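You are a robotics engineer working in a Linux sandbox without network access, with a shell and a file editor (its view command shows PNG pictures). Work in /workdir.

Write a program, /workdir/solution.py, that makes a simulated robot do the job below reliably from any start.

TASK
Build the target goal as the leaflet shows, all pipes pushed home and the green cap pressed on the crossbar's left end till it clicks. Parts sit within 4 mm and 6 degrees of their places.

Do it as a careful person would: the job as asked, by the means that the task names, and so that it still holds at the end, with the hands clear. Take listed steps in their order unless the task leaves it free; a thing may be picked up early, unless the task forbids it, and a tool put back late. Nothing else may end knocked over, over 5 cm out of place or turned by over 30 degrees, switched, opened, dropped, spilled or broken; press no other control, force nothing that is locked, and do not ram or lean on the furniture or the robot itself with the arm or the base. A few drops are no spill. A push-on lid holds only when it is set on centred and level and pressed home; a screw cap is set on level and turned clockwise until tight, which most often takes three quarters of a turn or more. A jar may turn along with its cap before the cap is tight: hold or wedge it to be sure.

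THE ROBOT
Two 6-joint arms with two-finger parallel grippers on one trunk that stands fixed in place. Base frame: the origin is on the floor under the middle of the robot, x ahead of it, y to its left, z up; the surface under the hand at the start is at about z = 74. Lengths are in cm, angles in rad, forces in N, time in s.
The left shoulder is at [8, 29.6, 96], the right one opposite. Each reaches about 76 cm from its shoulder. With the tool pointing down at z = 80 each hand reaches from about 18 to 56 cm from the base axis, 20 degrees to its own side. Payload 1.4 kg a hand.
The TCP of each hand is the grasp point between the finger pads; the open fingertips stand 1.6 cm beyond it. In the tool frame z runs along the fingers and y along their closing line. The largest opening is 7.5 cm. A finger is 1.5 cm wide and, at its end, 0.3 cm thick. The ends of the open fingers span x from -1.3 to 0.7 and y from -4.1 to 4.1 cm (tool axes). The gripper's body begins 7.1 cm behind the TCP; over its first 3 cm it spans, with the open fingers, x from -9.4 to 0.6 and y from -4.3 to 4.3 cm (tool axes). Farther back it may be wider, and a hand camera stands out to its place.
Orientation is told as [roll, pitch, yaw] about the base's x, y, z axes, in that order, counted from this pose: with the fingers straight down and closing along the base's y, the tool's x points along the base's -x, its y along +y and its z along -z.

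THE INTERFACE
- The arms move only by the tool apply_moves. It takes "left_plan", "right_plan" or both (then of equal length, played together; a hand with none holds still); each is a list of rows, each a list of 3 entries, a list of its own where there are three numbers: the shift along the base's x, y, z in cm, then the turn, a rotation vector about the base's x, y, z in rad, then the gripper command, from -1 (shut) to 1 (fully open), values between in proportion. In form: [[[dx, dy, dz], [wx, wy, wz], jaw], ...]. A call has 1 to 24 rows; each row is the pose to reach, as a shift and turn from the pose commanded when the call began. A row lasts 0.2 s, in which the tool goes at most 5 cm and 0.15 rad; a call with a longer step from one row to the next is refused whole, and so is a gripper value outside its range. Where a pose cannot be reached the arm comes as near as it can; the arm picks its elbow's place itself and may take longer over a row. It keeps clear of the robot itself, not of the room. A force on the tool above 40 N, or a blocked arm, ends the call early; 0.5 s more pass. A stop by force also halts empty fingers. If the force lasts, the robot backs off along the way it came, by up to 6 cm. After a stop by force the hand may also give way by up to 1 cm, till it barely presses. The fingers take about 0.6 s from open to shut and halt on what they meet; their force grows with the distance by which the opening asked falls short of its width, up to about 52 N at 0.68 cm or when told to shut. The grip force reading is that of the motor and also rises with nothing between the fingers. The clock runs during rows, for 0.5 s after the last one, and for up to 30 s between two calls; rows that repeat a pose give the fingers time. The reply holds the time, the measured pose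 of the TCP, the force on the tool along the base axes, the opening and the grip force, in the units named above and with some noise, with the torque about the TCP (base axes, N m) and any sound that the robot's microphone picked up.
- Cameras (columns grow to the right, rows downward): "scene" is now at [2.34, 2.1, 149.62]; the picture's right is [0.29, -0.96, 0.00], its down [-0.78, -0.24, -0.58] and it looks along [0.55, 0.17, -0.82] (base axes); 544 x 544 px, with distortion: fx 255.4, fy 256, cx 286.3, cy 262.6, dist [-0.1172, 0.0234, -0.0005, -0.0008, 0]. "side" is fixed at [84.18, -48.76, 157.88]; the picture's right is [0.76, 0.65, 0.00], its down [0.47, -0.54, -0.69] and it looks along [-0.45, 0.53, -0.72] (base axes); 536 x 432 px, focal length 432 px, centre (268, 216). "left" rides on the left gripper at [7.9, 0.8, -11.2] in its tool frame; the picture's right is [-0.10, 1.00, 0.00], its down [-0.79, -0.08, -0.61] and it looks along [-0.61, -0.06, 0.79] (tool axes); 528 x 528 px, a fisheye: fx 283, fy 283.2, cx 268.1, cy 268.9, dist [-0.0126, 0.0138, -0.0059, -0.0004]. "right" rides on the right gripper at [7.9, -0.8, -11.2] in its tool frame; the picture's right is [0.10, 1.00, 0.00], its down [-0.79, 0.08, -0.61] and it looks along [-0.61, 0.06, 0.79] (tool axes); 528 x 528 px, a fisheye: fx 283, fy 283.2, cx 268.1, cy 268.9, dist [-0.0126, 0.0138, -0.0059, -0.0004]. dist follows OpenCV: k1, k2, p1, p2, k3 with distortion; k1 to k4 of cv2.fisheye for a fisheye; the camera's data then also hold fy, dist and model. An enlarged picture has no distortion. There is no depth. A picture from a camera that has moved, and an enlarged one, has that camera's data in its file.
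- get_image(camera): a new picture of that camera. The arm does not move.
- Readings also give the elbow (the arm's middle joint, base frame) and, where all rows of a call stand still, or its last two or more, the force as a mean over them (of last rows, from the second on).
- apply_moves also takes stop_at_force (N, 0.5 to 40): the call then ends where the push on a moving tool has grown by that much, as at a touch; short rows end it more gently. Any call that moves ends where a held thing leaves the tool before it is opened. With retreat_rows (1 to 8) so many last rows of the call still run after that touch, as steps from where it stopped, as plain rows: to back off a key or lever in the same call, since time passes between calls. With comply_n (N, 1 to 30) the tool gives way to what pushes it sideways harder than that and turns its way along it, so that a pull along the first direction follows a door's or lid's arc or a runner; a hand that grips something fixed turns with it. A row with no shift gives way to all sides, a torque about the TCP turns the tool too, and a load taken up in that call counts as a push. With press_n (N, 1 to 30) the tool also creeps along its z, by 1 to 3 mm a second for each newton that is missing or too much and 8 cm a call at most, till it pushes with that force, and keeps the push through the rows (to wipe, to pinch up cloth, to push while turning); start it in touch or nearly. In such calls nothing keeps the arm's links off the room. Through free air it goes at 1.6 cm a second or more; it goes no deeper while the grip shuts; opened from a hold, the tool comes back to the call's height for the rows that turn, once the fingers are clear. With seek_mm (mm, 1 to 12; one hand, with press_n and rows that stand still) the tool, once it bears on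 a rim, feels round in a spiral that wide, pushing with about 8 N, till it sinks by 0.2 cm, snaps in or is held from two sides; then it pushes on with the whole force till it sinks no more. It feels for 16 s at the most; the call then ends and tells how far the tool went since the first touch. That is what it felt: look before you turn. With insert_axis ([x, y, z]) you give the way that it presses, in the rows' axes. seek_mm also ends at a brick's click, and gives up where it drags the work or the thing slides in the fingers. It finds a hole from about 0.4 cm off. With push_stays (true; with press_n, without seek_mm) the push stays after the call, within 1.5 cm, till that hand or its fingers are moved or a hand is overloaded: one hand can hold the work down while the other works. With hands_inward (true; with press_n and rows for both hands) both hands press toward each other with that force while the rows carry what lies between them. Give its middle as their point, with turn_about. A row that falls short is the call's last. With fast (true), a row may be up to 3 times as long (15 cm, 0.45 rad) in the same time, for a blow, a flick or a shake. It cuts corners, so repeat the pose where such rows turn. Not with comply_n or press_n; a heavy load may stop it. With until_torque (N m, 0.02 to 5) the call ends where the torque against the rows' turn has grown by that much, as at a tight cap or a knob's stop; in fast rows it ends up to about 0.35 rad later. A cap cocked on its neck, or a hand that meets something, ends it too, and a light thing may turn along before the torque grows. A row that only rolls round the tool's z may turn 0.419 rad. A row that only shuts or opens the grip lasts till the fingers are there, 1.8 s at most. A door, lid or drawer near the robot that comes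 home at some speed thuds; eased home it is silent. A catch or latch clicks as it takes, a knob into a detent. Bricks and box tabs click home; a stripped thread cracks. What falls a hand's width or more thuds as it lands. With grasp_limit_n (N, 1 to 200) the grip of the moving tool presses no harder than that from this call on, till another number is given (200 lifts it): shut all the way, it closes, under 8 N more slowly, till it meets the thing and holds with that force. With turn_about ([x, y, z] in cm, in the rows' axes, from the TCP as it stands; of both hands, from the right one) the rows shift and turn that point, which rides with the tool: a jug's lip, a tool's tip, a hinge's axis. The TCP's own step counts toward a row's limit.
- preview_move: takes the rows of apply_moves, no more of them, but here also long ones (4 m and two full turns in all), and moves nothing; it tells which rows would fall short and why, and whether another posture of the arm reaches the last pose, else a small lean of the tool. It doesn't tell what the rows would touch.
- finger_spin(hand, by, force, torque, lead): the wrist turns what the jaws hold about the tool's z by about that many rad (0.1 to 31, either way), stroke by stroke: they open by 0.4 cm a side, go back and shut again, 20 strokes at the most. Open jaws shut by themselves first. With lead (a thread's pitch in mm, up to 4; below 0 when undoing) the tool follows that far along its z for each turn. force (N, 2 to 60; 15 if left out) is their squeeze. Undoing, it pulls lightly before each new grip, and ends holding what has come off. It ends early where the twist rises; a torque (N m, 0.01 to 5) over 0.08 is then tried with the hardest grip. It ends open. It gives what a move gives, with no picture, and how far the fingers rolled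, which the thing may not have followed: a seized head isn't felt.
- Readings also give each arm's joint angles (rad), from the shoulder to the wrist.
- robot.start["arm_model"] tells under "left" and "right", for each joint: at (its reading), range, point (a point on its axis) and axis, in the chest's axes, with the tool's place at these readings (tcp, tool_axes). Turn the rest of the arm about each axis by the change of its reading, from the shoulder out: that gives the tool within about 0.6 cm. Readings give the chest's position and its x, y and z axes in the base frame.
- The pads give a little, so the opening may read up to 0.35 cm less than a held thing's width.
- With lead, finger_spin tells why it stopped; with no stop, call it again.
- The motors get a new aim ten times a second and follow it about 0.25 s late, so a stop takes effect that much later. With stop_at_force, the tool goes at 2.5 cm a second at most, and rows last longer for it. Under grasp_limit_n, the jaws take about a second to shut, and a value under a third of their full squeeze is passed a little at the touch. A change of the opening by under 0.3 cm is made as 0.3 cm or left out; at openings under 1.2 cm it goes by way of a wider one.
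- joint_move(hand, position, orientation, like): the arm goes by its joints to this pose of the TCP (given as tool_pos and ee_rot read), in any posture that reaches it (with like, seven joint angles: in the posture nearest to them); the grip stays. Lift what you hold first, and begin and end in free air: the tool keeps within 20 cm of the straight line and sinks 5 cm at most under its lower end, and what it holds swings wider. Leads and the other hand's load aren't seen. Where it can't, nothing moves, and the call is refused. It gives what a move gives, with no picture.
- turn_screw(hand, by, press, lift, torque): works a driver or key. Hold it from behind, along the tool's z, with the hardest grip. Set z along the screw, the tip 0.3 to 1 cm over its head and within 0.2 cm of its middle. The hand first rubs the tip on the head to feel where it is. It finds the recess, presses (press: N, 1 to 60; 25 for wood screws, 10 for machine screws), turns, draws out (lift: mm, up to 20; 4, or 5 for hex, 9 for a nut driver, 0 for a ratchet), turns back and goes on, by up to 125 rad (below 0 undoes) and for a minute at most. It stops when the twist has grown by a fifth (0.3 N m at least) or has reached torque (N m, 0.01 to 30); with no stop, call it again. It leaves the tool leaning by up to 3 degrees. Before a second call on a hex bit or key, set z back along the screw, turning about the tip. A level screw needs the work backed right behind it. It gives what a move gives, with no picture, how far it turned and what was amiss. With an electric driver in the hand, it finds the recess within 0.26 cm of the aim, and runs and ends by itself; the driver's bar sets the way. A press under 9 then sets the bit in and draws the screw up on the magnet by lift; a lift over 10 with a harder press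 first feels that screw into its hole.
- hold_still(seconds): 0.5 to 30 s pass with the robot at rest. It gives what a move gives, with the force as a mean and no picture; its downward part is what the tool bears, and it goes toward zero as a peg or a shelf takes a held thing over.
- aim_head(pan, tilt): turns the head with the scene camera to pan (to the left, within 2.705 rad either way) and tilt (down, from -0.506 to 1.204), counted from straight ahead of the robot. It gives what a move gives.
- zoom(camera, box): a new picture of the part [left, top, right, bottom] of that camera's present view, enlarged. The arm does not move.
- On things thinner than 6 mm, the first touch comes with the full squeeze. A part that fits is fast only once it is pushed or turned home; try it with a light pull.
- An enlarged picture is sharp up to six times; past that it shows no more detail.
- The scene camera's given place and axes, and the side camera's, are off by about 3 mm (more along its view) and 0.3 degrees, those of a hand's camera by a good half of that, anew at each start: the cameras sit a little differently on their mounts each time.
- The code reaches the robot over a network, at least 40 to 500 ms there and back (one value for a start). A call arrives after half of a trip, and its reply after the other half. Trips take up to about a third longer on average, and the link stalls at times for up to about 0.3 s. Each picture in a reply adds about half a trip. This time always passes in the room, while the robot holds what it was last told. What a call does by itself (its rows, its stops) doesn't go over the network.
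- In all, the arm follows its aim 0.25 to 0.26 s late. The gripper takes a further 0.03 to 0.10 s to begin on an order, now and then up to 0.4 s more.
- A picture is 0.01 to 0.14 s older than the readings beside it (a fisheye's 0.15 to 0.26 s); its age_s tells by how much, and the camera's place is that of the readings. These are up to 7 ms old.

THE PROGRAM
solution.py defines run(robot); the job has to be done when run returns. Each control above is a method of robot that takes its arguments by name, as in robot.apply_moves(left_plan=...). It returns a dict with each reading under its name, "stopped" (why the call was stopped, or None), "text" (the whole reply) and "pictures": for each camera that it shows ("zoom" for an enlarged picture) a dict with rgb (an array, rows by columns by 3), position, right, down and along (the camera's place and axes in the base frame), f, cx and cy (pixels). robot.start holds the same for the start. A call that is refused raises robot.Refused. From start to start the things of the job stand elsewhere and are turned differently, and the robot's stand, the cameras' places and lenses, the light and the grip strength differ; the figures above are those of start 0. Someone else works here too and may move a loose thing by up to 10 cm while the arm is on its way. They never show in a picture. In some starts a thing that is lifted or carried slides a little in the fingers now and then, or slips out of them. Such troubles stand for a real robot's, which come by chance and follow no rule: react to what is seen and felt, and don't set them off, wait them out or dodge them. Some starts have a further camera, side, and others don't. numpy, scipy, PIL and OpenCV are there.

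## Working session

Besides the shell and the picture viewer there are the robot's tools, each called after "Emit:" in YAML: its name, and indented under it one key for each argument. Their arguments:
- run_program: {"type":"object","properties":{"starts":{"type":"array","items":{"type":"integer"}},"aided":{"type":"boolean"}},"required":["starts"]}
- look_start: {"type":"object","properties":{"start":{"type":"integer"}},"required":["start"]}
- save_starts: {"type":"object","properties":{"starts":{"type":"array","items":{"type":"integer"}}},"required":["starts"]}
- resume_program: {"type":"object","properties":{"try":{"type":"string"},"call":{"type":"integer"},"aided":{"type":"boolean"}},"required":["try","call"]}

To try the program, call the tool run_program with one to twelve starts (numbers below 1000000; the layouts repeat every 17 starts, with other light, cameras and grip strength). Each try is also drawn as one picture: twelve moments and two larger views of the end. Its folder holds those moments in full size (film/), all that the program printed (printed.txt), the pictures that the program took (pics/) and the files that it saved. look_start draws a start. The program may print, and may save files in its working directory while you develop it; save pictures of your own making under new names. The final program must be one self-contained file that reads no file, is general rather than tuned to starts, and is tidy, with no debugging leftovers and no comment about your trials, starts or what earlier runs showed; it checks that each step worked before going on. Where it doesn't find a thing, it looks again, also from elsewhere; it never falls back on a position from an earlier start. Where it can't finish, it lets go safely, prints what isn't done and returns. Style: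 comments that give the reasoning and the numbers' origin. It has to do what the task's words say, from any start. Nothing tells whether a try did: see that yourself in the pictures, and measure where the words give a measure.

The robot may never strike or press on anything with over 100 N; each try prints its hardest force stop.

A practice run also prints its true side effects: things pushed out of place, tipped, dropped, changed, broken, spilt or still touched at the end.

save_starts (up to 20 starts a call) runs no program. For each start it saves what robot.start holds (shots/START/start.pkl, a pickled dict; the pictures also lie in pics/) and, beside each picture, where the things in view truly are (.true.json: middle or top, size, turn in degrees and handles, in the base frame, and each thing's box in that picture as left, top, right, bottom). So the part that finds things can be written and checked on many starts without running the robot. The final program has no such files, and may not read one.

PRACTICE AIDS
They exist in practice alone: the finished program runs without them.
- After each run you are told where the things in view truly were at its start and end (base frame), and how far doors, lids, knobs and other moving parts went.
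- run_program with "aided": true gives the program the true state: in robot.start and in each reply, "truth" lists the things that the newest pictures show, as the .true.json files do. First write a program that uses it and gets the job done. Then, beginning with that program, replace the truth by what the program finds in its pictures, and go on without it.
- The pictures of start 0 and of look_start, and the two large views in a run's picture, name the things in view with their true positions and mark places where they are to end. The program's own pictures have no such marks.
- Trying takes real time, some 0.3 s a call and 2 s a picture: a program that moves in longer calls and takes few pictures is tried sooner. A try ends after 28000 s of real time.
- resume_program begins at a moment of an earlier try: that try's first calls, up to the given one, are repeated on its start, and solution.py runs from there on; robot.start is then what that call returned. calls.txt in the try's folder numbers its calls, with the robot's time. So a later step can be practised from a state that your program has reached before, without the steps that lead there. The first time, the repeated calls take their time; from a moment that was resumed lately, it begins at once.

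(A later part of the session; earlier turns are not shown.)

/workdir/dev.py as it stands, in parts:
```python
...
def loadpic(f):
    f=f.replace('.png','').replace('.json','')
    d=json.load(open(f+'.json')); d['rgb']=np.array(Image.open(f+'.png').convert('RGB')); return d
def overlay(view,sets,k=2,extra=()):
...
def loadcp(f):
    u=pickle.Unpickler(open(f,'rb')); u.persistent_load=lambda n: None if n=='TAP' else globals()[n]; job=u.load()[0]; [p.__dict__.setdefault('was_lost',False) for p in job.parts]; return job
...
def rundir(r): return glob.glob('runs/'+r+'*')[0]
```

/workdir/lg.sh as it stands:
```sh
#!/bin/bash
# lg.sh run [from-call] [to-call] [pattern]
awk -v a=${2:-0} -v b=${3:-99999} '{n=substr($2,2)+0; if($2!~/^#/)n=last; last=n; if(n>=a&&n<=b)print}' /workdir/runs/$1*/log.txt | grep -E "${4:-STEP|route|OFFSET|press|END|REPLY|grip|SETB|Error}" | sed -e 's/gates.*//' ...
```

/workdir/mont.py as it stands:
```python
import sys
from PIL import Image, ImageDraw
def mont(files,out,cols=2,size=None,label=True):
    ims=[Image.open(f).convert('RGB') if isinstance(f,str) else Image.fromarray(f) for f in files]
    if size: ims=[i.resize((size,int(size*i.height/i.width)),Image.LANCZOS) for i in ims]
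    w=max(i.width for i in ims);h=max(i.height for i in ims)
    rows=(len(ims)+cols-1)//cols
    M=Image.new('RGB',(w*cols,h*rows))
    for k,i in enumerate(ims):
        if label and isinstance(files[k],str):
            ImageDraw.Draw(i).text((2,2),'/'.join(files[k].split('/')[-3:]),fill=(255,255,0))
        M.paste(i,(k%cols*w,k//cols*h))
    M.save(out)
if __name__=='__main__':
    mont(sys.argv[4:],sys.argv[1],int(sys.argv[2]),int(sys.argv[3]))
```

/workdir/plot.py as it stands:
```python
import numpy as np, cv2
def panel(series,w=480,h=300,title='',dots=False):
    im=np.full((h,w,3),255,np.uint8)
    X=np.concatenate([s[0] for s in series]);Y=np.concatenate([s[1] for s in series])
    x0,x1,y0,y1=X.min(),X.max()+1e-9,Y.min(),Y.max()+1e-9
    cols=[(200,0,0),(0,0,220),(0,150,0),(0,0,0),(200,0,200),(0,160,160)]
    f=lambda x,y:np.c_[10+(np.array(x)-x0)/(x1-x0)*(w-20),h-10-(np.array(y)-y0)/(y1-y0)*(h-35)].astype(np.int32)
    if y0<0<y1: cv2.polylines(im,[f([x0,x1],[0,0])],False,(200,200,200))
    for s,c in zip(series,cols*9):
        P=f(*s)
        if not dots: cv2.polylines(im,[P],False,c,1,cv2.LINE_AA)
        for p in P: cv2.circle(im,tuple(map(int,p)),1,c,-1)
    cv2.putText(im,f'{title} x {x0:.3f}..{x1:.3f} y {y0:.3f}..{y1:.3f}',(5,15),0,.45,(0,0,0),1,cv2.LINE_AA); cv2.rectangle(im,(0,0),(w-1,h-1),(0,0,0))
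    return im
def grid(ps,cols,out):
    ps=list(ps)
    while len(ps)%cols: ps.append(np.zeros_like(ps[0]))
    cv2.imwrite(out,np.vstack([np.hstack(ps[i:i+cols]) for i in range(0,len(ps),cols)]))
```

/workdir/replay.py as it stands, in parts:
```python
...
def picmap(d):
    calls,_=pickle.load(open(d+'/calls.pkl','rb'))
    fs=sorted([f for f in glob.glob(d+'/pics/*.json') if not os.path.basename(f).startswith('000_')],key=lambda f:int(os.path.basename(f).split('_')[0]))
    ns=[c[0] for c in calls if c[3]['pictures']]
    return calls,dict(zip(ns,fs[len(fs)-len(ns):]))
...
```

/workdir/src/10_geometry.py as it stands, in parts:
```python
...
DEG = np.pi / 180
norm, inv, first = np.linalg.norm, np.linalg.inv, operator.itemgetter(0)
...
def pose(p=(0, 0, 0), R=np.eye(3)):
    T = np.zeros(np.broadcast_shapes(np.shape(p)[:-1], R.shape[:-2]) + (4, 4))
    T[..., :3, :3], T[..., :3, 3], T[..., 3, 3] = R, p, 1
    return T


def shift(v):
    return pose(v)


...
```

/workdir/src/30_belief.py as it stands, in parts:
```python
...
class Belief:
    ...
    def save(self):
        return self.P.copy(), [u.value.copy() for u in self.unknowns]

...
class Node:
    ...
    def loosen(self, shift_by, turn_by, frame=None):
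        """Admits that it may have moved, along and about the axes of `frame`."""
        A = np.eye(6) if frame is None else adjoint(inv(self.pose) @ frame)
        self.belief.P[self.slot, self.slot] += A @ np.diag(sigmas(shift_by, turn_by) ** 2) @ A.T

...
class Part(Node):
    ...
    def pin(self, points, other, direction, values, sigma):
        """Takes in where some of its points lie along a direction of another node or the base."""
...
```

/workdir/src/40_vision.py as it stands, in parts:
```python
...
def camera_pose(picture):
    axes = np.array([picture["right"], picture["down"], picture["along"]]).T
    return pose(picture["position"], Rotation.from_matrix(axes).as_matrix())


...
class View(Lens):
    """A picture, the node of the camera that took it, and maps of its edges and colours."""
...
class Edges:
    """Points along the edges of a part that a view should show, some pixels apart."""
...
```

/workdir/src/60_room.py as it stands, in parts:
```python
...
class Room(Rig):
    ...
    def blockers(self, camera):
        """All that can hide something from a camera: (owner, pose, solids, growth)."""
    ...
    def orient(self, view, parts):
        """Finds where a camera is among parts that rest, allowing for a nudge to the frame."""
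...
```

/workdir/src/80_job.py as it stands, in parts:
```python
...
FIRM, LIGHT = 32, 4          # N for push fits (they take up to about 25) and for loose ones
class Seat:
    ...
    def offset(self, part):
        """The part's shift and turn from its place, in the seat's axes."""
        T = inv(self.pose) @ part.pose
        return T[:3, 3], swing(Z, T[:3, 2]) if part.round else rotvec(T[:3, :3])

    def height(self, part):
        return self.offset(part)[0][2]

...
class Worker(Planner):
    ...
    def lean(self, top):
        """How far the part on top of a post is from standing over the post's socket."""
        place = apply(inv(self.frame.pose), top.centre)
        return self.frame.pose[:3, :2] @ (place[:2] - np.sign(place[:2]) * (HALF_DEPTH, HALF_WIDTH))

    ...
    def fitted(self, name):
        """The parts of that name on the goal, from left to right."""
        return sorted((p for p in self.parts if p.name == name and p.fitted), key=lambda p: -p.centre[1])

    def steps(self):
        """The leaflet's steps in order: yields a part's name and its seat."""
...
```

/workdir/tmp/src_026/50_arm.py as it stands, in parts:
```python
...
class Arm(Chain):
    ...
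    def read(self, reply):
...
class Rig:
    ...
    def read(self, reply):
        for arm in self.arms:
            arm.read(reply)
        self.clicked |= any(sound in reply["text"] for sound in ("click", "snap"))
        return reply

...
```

```bash
cd /workdir; python3 - <<'E'
from PIL import Image,ImageDraw
ns=[1062,1069,1084,1130,1132,1145,1220,1222,1235,1254,1276,1285]
m=Image.new('RGB',(2000,1500))
for i,n in enumerate(ns):
    try: im=Image.open(f'runs/036_start117/ov_{n:04d}.jpg').resize((500,500))
    except Exception as e: print(n,e); continue
    ImageDraw.Draw(im).text((2,2),str(n),fill='yellow'); m.paste(im,(i%4*500,i//4*500))
m.save('tmp/m.png')
E
W=230 ./lg.sh 036_start117 1060 1146 "GAUGE|view"
```

```text
1220 [Errno 2] No such file or directory: 'runs/036_start117/ov_1220.jpg'
#1062 view r283 n2 frame:71/56 net:82/76 blueta:68/14 orange:58/33 pad:91/74 crossb:80/33 tee:62/46 blackc:69/32 blackc:70/59
#1063 view r283 n2 frame:70/53 net:82/76 blueta:68/14 orange:59/35 pad:92/72 crossb:85/45 tee:64/48 blackc:78/50 blackc:72/59
#1068 view l283 n2 net:80/8 pad:89/50 crossb:90/50 tee:65/36 blackc:68/12
#1069 view l283 n2 net:80/8 pad:89/50 crossb:92/50 tee:68/37 blackc:79/38
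#1069 GAUGE tee [-0.31 0.17 0. ]
#1074 view r610 n2 leafle:96/50 frame:91/59 net:84/50 yellow:55/27 blueta:74/55 orange:77/59 pad:62/50 pad:98/49 crossb:97/52 tee:56/36 blackc:58/14
#1074 view r610 n1 tee:91/50
#1077 view r504 n2 leafle:100/50 frame:91/55 net:87/64 yellow:45/14 blueta:74/53 orange:72/52 pad:86/50 pad:97/50 crossb:89/57 tee:82/32
#1077 view r504 n1 tee:93/85
#1079 view r496 n2 leafle:100/50 frame:95/60 net:88/69 yellow:49/16 blueta:71/50 orange:75/54 pad:85/50 pad:97/50 crossb:91/62 tee:81/27
#1079 view r496 n1 tee:96/87
#1083 view l283 n2 frame:57/36 net:63/29 pad:83/63 crossb:99/50 tee:53/36 blackc:67/35
#1084 view l254 n2 frame:57/5 blueta:78/50 orange:64/40 pad:91/89 crossb:97/50 tee:73/47
#1084 GAUGE tee [-0.43 0.17 0. ]
#1093 view l283 n2 frame:59/13 net:63/29 pad:81/63 crossb:97/50 tee:68/33 blackc:61/35
#1094 view l253 n2 frame:59/5 blueta:81/50 orange:53/45 pad:91/89 crossb:96/50 tee:71/47
#1095 view r283 n2 frame:67/47 net:76/83 yellow:44/10 blueta:58/30 orange:60/38 pad:97/57 crossb:85/38 tee:84/56 tee:53/13 blackc:65/41 blackc:80/57
#1096 view r283 n2 frame:68/45 net:77/84 yellow:52/29 blueta:60/30 orange:59/34 pad:95/57 crossb:84/35 tee:91/75 tee:62/24 blackc:64/38 blackc:80/57
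#1096 GAUGE tee [-0.45 0.04 0. ]
#1105 view l283 n2 frame:59/28 net:59/27 pad:81/63 crossb:99/50 tee:76/47 blackc:56/24
#1106 view l253 n2 frame:59/5 blueta:80/50 orange:50/42 pad:90/86 crossb:96/50 tee:76/58
#1107 view r283 n2 frame:69/52 net:77/83 yellow:44/23 blueta:60/30 orange:63/42 pad:97/57 crossb:84/47 tee:78/60 tee:59/12 blackc:69/43 blackc:79/54
#1108 view r283 n2 frame:68/54 net:76/79 yellow:46/28 blueta:60/46 orange:63/38 pad:96/57 crossb:85/47 tee:85/67 tee:50/12 blackc:66/48 blackc:79/54
#1108 GAUGE tee [-0.44 -0.01 0. ]
#1117 view l283 n3 frame:64/37 net:64/29 pad:81/71 crossb:100/50 longpi:53/50 tee:46/22 blackc:58/23
#1118 view l250 n2 frame:65/5 blueta:85/49 orange:54/50 pad:88/69 crossb:100/50 longpi:54/50 tee:75/50
#1119 view r283 n2 frame:67/48 net:76/79 yellow:42/14 blueta:56/41 orange:60/35 pad:96/52 crossb:87/54 tee:76/54 tee:64/25 blackc:63/25 blackc:82/50
#1120 view r283 n2 frame:69/49 net:77/79 yellow:38/13 blueta:58/41 orange:59/34 pad:96/52 crossb:85/54 tee:78/47 tee:55/11 blackc:63/29 blackc:82/50
#1120 GAUGE tee [-0.43 0.13 0. ]
#1129 view l283 n2 frame:76/37 net:61/28 pad:80/71 crossb:98/50 tee:52/5 blackc:56/12
#1130 view l249 n2 frame:63/5 blueta:79/46 orange:54/49 pad:87/69 crossb:98/50 tee:67/49
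#1131 view r283 n2 frame:69/50 net:77/79 yellow:58/16 blueta:54/34 orange:59/38 pad:97/53 crossb:86/54 tee:70/42 tee:57/17 blackc:59/29 blackc:82/50
#1132 view r283 n2 frame:67/48 net:76/79 blueta:52/34 orange:60/38 pad:96/52 crossb:87/54 tee:80/48 tee:59/32 blackc:58/23 blackc:82/50
#1132 GAUGE tee [-0.45 0.25 0. ]
#1139 view r283 n3 frame:69/48 net:74/69 yellow:22/15 blueta:50/15 orange:64/59 pad:75/38 pad:85/73 crossb:39/5 longpi:67/17 tee:67/27 tee:54/34 blackc:69/50 blackc:75/58
#1140 view r283 n3 frame:68/45 net:76/71 yellow:16/11 blueta:49/15 orange:62/56 pad:73/38 pad:87/73 crossb:51/5 longpi:56/14 tee:77/58 tee:63/34 blackc:69/50 blackc:75/58
#1144 view l283 n2 net:81/8 pad:87/50 crossb:71/6 tee:63/20 blackc:79/50
#1145 view l283 n2 net:81/8 pad:86/50 crossb:70/6 tee:66/20 blackc:73/48
#1145 GAUGE tee [-0.18 0.24 0. ]
```

View /workdir/tmp/m.png

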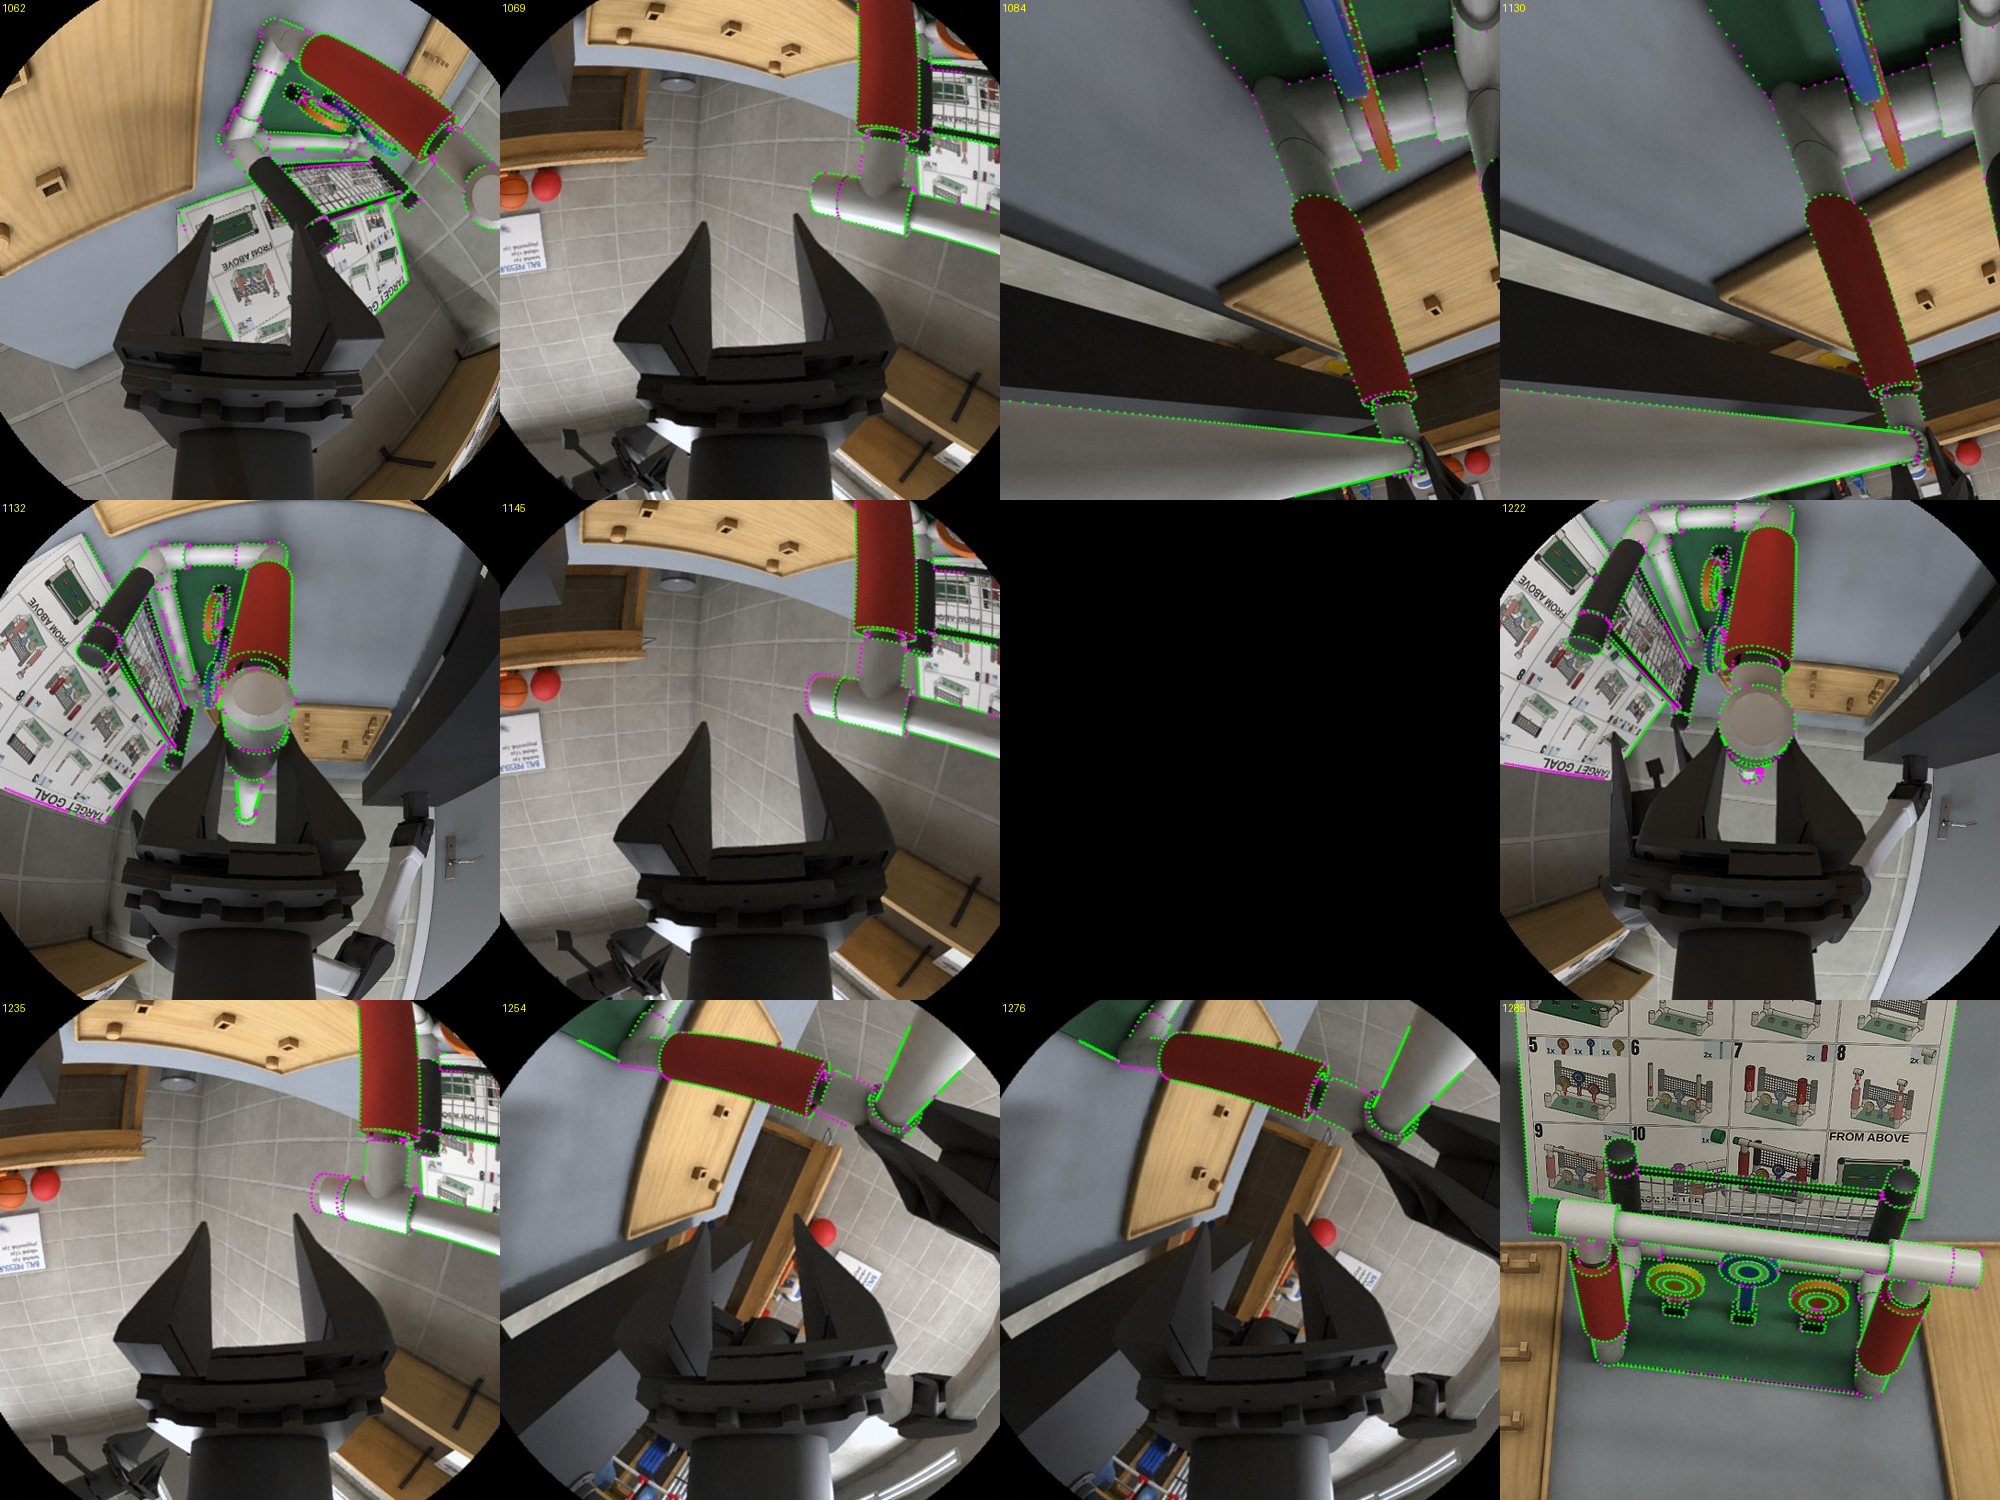

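```bash
cd /workdir; nproc; for n in 103 104 105 107 108 111 114 117; do last=$(tail -1 runs/036_start$n/calls.txt | cut -d' ' -f1); (timeout 560 python3 - 036_start$n $last < replay.py > tmp/rp_$n.txt 2>&1 &) ; done; sleep 420; ls -la tmp/st_036*; cat tmp/rp_1*.txt
```

```text
2
-rw-r--r-- 1 agent agent 779378 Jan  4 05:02 tmp/st_036_start105_1099.pkl
-rw-r--r-- 1 agent agent 780513 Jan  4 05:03 tmp/st_036_start108_1425.pkl
-rw-r--r-- 1 agent agent 780036 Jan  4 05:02 tmp/st_036_start111_1136.pkl
-rw-r--r-- 1 agent agent 780032 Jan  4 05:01 tmp/st_036_start114_1152.pkl
Traceback (most recent call last):
  File "<stdin>", line 40, in <module>
  File "sol", line 2638, in experiment
  File "sol", line 2388, in persist
  File "sol", line 2338, in straighten
  File "sol", line 2240, in take_hold
  File "sol", line 2032, in reach
  File "sol", line 1285, in glide
  File "sol", line 2534, in g
  File "sol", line 1270, in follow
  File "sol", line 1253, in send
  File "sol", line 2510, in f
  File "<stdin>", line 26, in f
AssertionError: (1018, 'apply_moves', 'zoom')
Traceback (most recent call last):
  File "<stdin>", line 40, in <module>
  File "sol", line 2638, in experiment
  File "sol", line 2388, in persist
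  File "sol", line 2338, in straighten
  File "sol", line 2240, in take_hold
  File "sol", line 2032, in reach
  File "sol", line 1285, in glide
  File "sol", line 2534, in g
  File "sol", line 1270, in follow
  File "sol", line 1253, in send
  File "sol", line 2510, in f
  File "<stdin>", line 26, in f
AssertionError: (989, 'apply_moves', 'zoom')
Traceback (most recent call last):
  File "<stdin>", line 40, in <module>
  File "sol", line 2638, in experiment
  File "sol", line 2388, in persist
  File "sol", line 2338, in straighten
  File "sol", line 2240, in take_hold
  File "sol", line 2032, in reach
  File "sol", line 1285, in glide
  File "sol", line 2534, in g
  File "sol", line 1270, in follow
  File "sol", line 1253, in send
  File "sol", line 2510, in f
  File "<stdin>", line 26, in f
AssertionError: (958, 'apply_moves', 'zoom')
Traceback (most recent call last):
  File "<stdin>", line 40, in <module>
  File "sol", line 2638, in experiment
  File "sol", line 2388, in persist
  File "sol", line 2338, in straighten
  File "sol", line 2240, in take_hold
  File "sol", line 2015, in reach
  File "sol", line 1991, in measure
  File "sol", line 2534, in g
  File "sol", line 1362, in snap
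  File "sol", line 2510, in f
  File "<stdin>", line 26, in f
AssertionError: (1001, 'get_image', 'apply_moves')
```

```bash
cd /workdir; cat src/40_vision.py | sed -n 1,400p | awk '/^def fit/,0' | head -110; grep -n "^[A-Z_, ]* =" src/20_parts.py
```

```text
def fit(belief, views, parts, blockers, rng):
    """Updates the belief from the edges of these parts in all the views at once, leaving out
    parts that fit badly. Returns the Fit of each part in sight."""
    def trace():
        sets = [Edges(view, part, [b[1:] for b in around if b[0] is not part])
                for view in views for around in [blockers(view.camera)] for part in parts]
        return [e for e in sets if len(e) >= 10]

    prior, results = belief.save(), {}
    while sets := trace():
        step = coarse_step(belief, sets, rng)
        for reaches in ((5, 3.5), (2.5, 2)):
            belief.restore(prior, step)
            sets = trace() or sets
            step = refine(belief, sets, prior, step, reaches)
        seen = [part for part in parts if any(e.part is part for e in sets)]
        results.update({part: overall([agreement(e) for e in sets if e.part is part]) for part in seen})
        parts = [part for part in seen if results[part].share > FITS]
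        if parts == seen:
            break
        belief.restore(prior)
    return results


6:TABLE = 74.0                 # height of the table top, from the robot's description
7:TRAY = 74.6                  # floor of the two trays
8:CRADLE = 76.83               # axis of a pipe on its cradles
9:PIPE, PIPE_BORE = 1.065, 0.78         # radii of half-inch pipe
10:FITTING, FITTING_BORE = 1.415, 1.18   # radii of sockets, caps and the tees' stems
11:HALF_WIDTH, HALF_DEPTH = 12.5, 6.0    # from the frame's middle to its four sockets
12:SOCKET_TOP, SOCKET_FLOOR = 5.86, 2.87
13:PLATE = 0.35                 # top of the frame's green plate
14:SLOT_X, SLOT_PITCH, SLOT_TOP = -0.5, 6.8, 2.15
15:SHORT, LONG = 12.97, 16.97   # lengths of the pipes
16:BAR_SHAFT, BAR = 31.3, 33.35  # the crossbar up to its collar, and with it
17:BAR_BALANCE = 17.5           # the collar draws its centre of mass off the middle
18:CAP_HEIGHT, CAP_DEPTH = 2.0, 1.8
19:NET_HEIGHT, PAD_HEIGHT = 8.0, 10.97
20:TEE_AXIS, TEE_HALF, TEE_DEPTH = 3.88, 2.19, 2.4
21:DISC = 2.7                   # radius of a target
22:TARGET_HEIGHT = {"yellow": 7.7, "blue": 11.7, "orange": 7.7}   # leaflet, left to right
124:UPRIGHT, LYING, SIDEWAYS, UPSIDE_DOWN = (turn(v * np.pi) for v in (0 * Z, Y / 2, X / 2, Y))
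125:ROUND = pose(R=spin(Z, np.arange(0, 360, 15) * DEG))
126:TWO_WAYS = ROUND[::12]
```

```bash
cd /workdir; cat > tmp/g1.py <<'E'
exec(open('dev.py').read())
TR={103:[(.03,-.13),(-.07,-.13)],104:[(.01,.1),(-.09,.07)],105:[(-.14,.04),(-.04,.02)],107:[(.11,-.03),(-.21,-.13)],108:[(.09,-.05),(0,0)],111:[(0,0),(-.3,0)],114:[(.07,.03),(-.08,.15)],117:[(.44,.06),(-.06,.06)]}
np.set_printoptions(precision=2)
def seats(job):
    for name,seat in job.steps():
        p=min(job.fitted(name),key=lambda p:norm(seat.offset(p)[0])); p.seat=seat
def tie(self,part):
    axes=self.pose[:3,:3 if self.force==FIRM else 2]
    inside=self.depth-(0 if self.force==FIRM else self.height(part))
    for host,point,tip in zip(self.hosts,self.points,self.tips):
        for way in axes.T@host.pose[:3,:3]:
            part.pin([tip+inside*Z],host,way,way@point,self.play)
ims=[]
for n,tr in TR.items():
    d=rundir('036_start%d'%n); calls,pm=picmap(d)
    for mode in (0,1):
        job=loadcp(sorted(glob.glob(d+'/cp_*'))[-1]); seats(job)
        job.read(calls[-2][3])
        pic=loadpic(pm[calls[-1][0]]); job.head.value=camera_pose(pic); view=View(pic,job.scene,job.balances['scene'])
        goal=[p for p in job.known if p.fitted]
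        out=[]
        for it in range(3):
            for part in goal[1:]: part.loosen((0.15, 0.15, 0.02), 0.6 * DEG, shift(part.centre))
            if mode:
                for part in goal[1:]: tie(part.seat,part)
            r=job.orient(view,goal)
            R=job.frame.pose[:3,:3]
            out.append(np.array([(R.T@job.lean(t))[:2] for t in job.fitted('tee')])-tr)
        print(n,mode,*[o.ravel() for o in out],'caps',np.ravel([(R.T@job.lean(t))[:2] for t in job.fitted('black cap')]),flush=True)
    ims.append(overlay(view,[Edges(view,p,[b[1:] for b in job.blockers(view.camera) if b[0] is not p]) for p in goal],1))
Image.fromarray(np.vstack([np.hstack(ims[:4]),np.hstack(ims[4:])])).save('tmp/m.png')
E
time python3 - < tmp/g1.py
```

```text
103 0 [0.06 0.07 0.18 0.02] [0.08 0.07 0.2  0.01] [0.09 0.06 0.2  0.01] caps [0.14 0.04 0.16 0.08]
103 1 [0.04 0.09 0.14 0.03] [0.06 0.09 0.15 0.03] [0.08 0.09 0.16 0.03] caps [0.13 0.06 0.15 0.09]
104 0 [ 0.05 -0.02  0.16  0.06] [ 0.05 -0.02  0.16  0.05] [ 0.05 -0.02  0.17  0.05] caps [0.05 0.03 0.12 0.09]
104 1 [ 0.05 -0.02  0.16  0.05] [ 0.06 -0.02  0.17  0.05] [ 0.06 -0.02  0.17  0.04] caps [0.03 0.02 0.11 0.08]
105 0 [0.07 0.05 0.06 0.03] [0.08 0.05 0.07 0.02] [0.09 0.05 0.08 0.02] caps [0.06 0.05 0.05 0.03]
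105 1 [0.07 0.05 0.08 0.03] [0.09 0.05 0.1  0.01] [0.1  0.05 0.11 0.01] caps [0.03 0.05 0.04 0.04]
107 0 [0.07 0.   0.27 0.04] [ 0.08  0.    0.26 -0.02] [ 0.08  0.    0.25 -0.03] caps [0.1  0.03 0.15 0.05]
107 1 [0.06 0.02 0.23 0.1 ] [0.07 0.01 0.24 0.01] [ 0.07  0.01  0.24 -0.  ] caps [0.1  0.03 0.12 0.06]
108 0 [-0.15  0.08  0.02  0.12] [0.19 0.1  0.02 0.1 ] [0.2  0.1  0.03 0.09] caps [0.11 0.01 0.12 0.01]
108 1 [-0.19  0.12 -0.01  0.1 ] [ 0.07  0.09 -0.02  0.08] [ 0.06  0.08 -0.03  0.07] caps [-0.    0.01  0.05  0.03]
111 0 [ 0.2  -0.02  0.21 -0.04] [ 0.2  -0.01  0.17 -0.05] [ 0.19 -0.01  0.16 -0.05] caps [ 0.07 -0.02  0.13  0.03]
111 1 [ 0.18 -0.01  0.22 -0.04] [ 0.17 -0.    0.19 -0.05] [ 0.17  0.    0.17 -0.05] caps [ 0.05 -0.01  0.1   0.04]
114 0 [-0.06 -0.07  0.17 -0.01] [-0.07 -0.08  0.17 -0.02] [-0.08 -0.09  0.15 -0.03] caps [ 0.02  0.    0.1  -0.06]
114 1 [-0.07 -0.05  0.15 -0.02] [-0.07 -0.05  0.14 -0.03] [-0.07 -0.05  0.12 -0.04] caps [ 0.   -0.01  0.1  -0.06]
117 0 [-0.08 -0.06  0.06 -0.05] [-0.06 -0.05  0.04 -0.06] [-0.04 -0.05  0.02 -0.06] caps [-0.06  0.01 -0.01  0.05]
117 1 [-0.12 -0.05  0.04 -0.05] [-0.07 -0.04  0.04 -0.05] [-0.05 -0.04  0.03 -0.05] caps [-0.04  0.02  0.01  0.05]
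real	0m27.149s
user	0m26.692s
sys	0m0.246s
```

```bash
cd /workdir; rm -rf tmp/src_036; cp -r src tmp/src_036; cat ed.py; cat build.sh; grep -n "def park" -A22 src/70_plan.py; grep -n "def stance" -A48 src/70_plan.py; grep -n "def obstacles" -A16 src/70_plan.py
```

```text
import glob
def sub(key,old,new):
    f=glob.glob(f'/workdir/src/{key}*.py')[0] if key[0].isdigit() else key
    s=open(f).read(); assert s.count(old)==1,(f,s.count(old),old[:60]); open(f,'w').write(s.replace(old,new))
def span(key,a,b,new):
    f=glob.glob(f'/workdir/src/{key}*.py')[0] if key[0].isdigit() else key
    s=open(f).read(); assert s.count(a)==1,(f,s.count(a),a); i=s.index(a); j=s.index(b,i+1) if b else len(s); open(f,'w').write(s[:i]+new+s[j:])
#!/bin/bash
# build.sh [experiment]  -> solution.py
cd /workdir
if [ -z "$1" ]; then cat src/*.py > solution.py; else cat src/*.py devtail.py exp/$1.py > solution.py; fi
python3 -c "import ast;ast.parse(open('/workdir/solution.py').read())"
160:    def park(self, arm):
161-        """Raises an arm over its own shoulder, out of the way of the other and of the head's view."""
162-        if np.abs(arm.q - PARKED).max() > 0.1:
163-            self.travel(arm, PARKED)
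164-
165-    def stance(self, arm, part, grasp, T, lift, obstacles, floor=0.0, spare=0.14, push=0.0):
166-        """The cost of holding a part with a grasp at pose T, of moving it by `lift` from there and
167-        of pushing it the other way; and the twin of the pose that does it best."""
168-        tools = T @ part.kind.twins @ grasp.tool
169-        way = np.linspace(0 * lift, lift, int(norm(lift) / 4) + 2)
170-        q = arm.posture_for(np.stack([shift(by) @ tools for by in way] + [backed(tools)], 1))
171-        force = np.minimum(arm.strength(q[:, 0], -unit(lift), T[:3, 3]), push)
172-        strain = force[:, None] * arm.strain(q[:, 0], -unit(lift), T[:3, 3])
173-        pushing = q[:, 0] + strain
174-        leeway = np.minimum(arm.leeway(q).min(axis=1), arm.leeway(pushing) + 0.1)
175-        costs = (grasp.cost + 0.15 / np.maximum(leeway, 0.01) + 0.1 * np.abs(q[:, 0, 4] - np.pi / 2)
176-                 + norm(strain, axis=1) + (push - force) ** 2 / 30)
177-        # The robot refuses a command that would take the hand into its body, even as a push.
178-        refused = distance_to(ROBOT_BODY, apply(arm.tool_at(pushing), arm.outline)).min(axis=1) < 1 + 7 * spare
179-        order = [k for k in np.argsort(costs) if leeway[k] > spare and not refused[k]]
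180-        for some in filter(None, (order[:4], order[4:])):
181-            wide, shut = (self.clearance(arm, q[some].reshape(-1, 6), grasp.width + extra, obstacles)
182-                          .reshape(len(some), -1, 3).min(axis=1) for extra in (FINGER_ROOM, 0))
165:    def stance(self, arm, part, grasp, T, lift, obstacles, floor=0.0, spare=0.14, push=0.0):
166-        """The cost of holding a part with a grasp at pose T, of moving it by `lift` from there and
167-        of pushing it the other way; and the twin of the pose that does it best."""
168-        tools = T @ part.kind.twins @ grasp.tool
169-        way = np.linspace(0 * lift, lift, int(norm(lift) / 4) + 2)
170-        q = arm.posture_for(np.stack([shift(by) @ tools for by in way] + [backed(tools)], 1))
171-        force = np.minimum(arm.strength(q[:, 0], -unit(lift), T[:3, 3]), push)
172-        strain = force[:, None] * arm.strain(q[:, 0], -unit(lift), T[:3, 3])
173-        pushing = q[:, 0] + strain
174-        leeway = np.minimum(arm.leeway(q).min(axis=1), arm.leeway(pushing) + 0.1)
175-        costs = (grasp.cost + 0.15 / np.maximum(leeway, 0.01) + 0.1 * np.abs(q[:, 0, 4] - np.pi / 2)
176-                 + norm(strain, axis=1) + (push - force) ** 2 / 30)
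177-        # The robot refuses a command that would take the hand into its body, even as a push.
178-        refused = distance_to(ROBOT_BODY, apply(arm.tool_at(pushing), arm.outline)).min(axis=1) < 1 + 7 * spare
179-        order = [k for k in np.argsort(costs) if leeway[k] > spare and not refused[k]]
180-        for some in filter(None, (order[:4], order[4:])):
181-            wide, shut = (self.clearance(arm, q[some].reshape(-1, 6), grasp.width + extra, obstacles)
182-                          .reshape(len(some), -1, 3).min(axis=1) for extra in (FINGER_ROOM, 0))
183-            gaps, tips, body = wide.T
184-            total = costs[some] + 0.4 / np.maximum(gaps, 0.01) + np.maximum(floor + 0.3 - tips, 0)
185-            total += 3 * np.maximum(CLUTTER + 1 - body, 0) ** 2
186-            total[(gaps < 2 * spare) | (shut[:, 0] < spare - 0.14)] = np.inf
187-            total[(tips < floor - 1.4 + 5 * spare) | (body < TABLE)] = np.inf
188-            if np.isfinite(total.min()):
189-                return total.min(), part.kind.twins[some[total.argmin()]]
190-        return np.inf, None
191-
192-    def meeting(self, giver, part, held, grasp, spare):
193-        """The cost of passing a part to the other hand, the giver's posture for it, and the twin
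194-        of the part to which the new grasp applies."""
195-        taker = self.other(giver)
196-        relative = inv(held.tool) @ part.kind.twins @ grasp.tool
197-        gaps = np.full(len(relative), 2.0)
198-        for arms, widths, poses in (((giver, taker), (held.width, grasp.width), relative),
199-                                    ((taker, giver), (grasp.width, held.width), inv(relative))):
200-            still, moving = (round(width + FINGER_ROOM, 1) for width in widths)
201-            points = np.vstack([fingers_skin(moving), arms[1].palm_skin])
202-            for by in np.linspace(0, STANDOFF, 4):
203-                live = gaps > 2 * spare
204-                distances = distance_to(arms[0].palm + fingers_shape(still), apply(backed(poses[live], by), points))
205-                gaps[live] = np.minimum(gaps[live], distances.min(axis=1))
206-        twins = np.flatnonzero(gaps > 2 * spare)
207-        offers = self.offers(giver)
208-        tools = giver.tool_at(offers)[:, None] @ relative[twins]
209-        q = taker.posture_for(np.stack([tools, backed(tools)], 2))
210-        leeway = np.minimum(taker.leeway(q).min(axis=2), giver.leeway(offers)[:, None])
211-        costs = 0.3 / np.maximum(leeway, 0.01) + 0.8 / gaps[twins] + (tools[..., 2, 3] - 90) / 30
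212-        obstacles, load = self.obstacles(skip=[part]), apply(inv(held.tool), part.skin)
213-        for flat in np.argsort(costs, axis=None)[:12]:
54:    def obstacles(self, skip=(), arms=()):
55-        """Parts at rest, the robot's body and the named arms with their loads, as (pose, solids)."""
56-        parts = [p for p in self.parts if p.known or p.hints]       # a lost part may still be there
57-        parts = [p for p in parts if p not in skip and (p.holder is None or p.holder in arms)]
58-        fixed = ROBOT_BODY if self.known else ROBOT_BODY + [UNSEEN]
59-        return ([(p.pose, p.solids) for p in parts] + [(np.eye(4), fixed)] + self.stands
60-                + [body for arm in arms for body in arm.bodies()])
61-
62-    def gaps(self, arm, q, opening, obstacles, load=None):
63-        """For each posture: the lowest height of fingers and load, that of the rest of the arm, and
64-        the gaps to the wall, from load to arm, and to each obstacle. `load` gives the points of a
65-        held part in the tool frame."""
66-        tips = fingers_skin(round(opening, 1))
67-        tips = tips if load is None else np.vstack([tips, load])
68-        points = [apply(arm.tool_at(q), np.vstack([tips, arm.palm_skin]))]
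69-        radii = [np.zeros(len(tips)), np.full(len(arm.palm_skin), 0.5)]
70-        for a, b, radius in arm.limbs(q):
```

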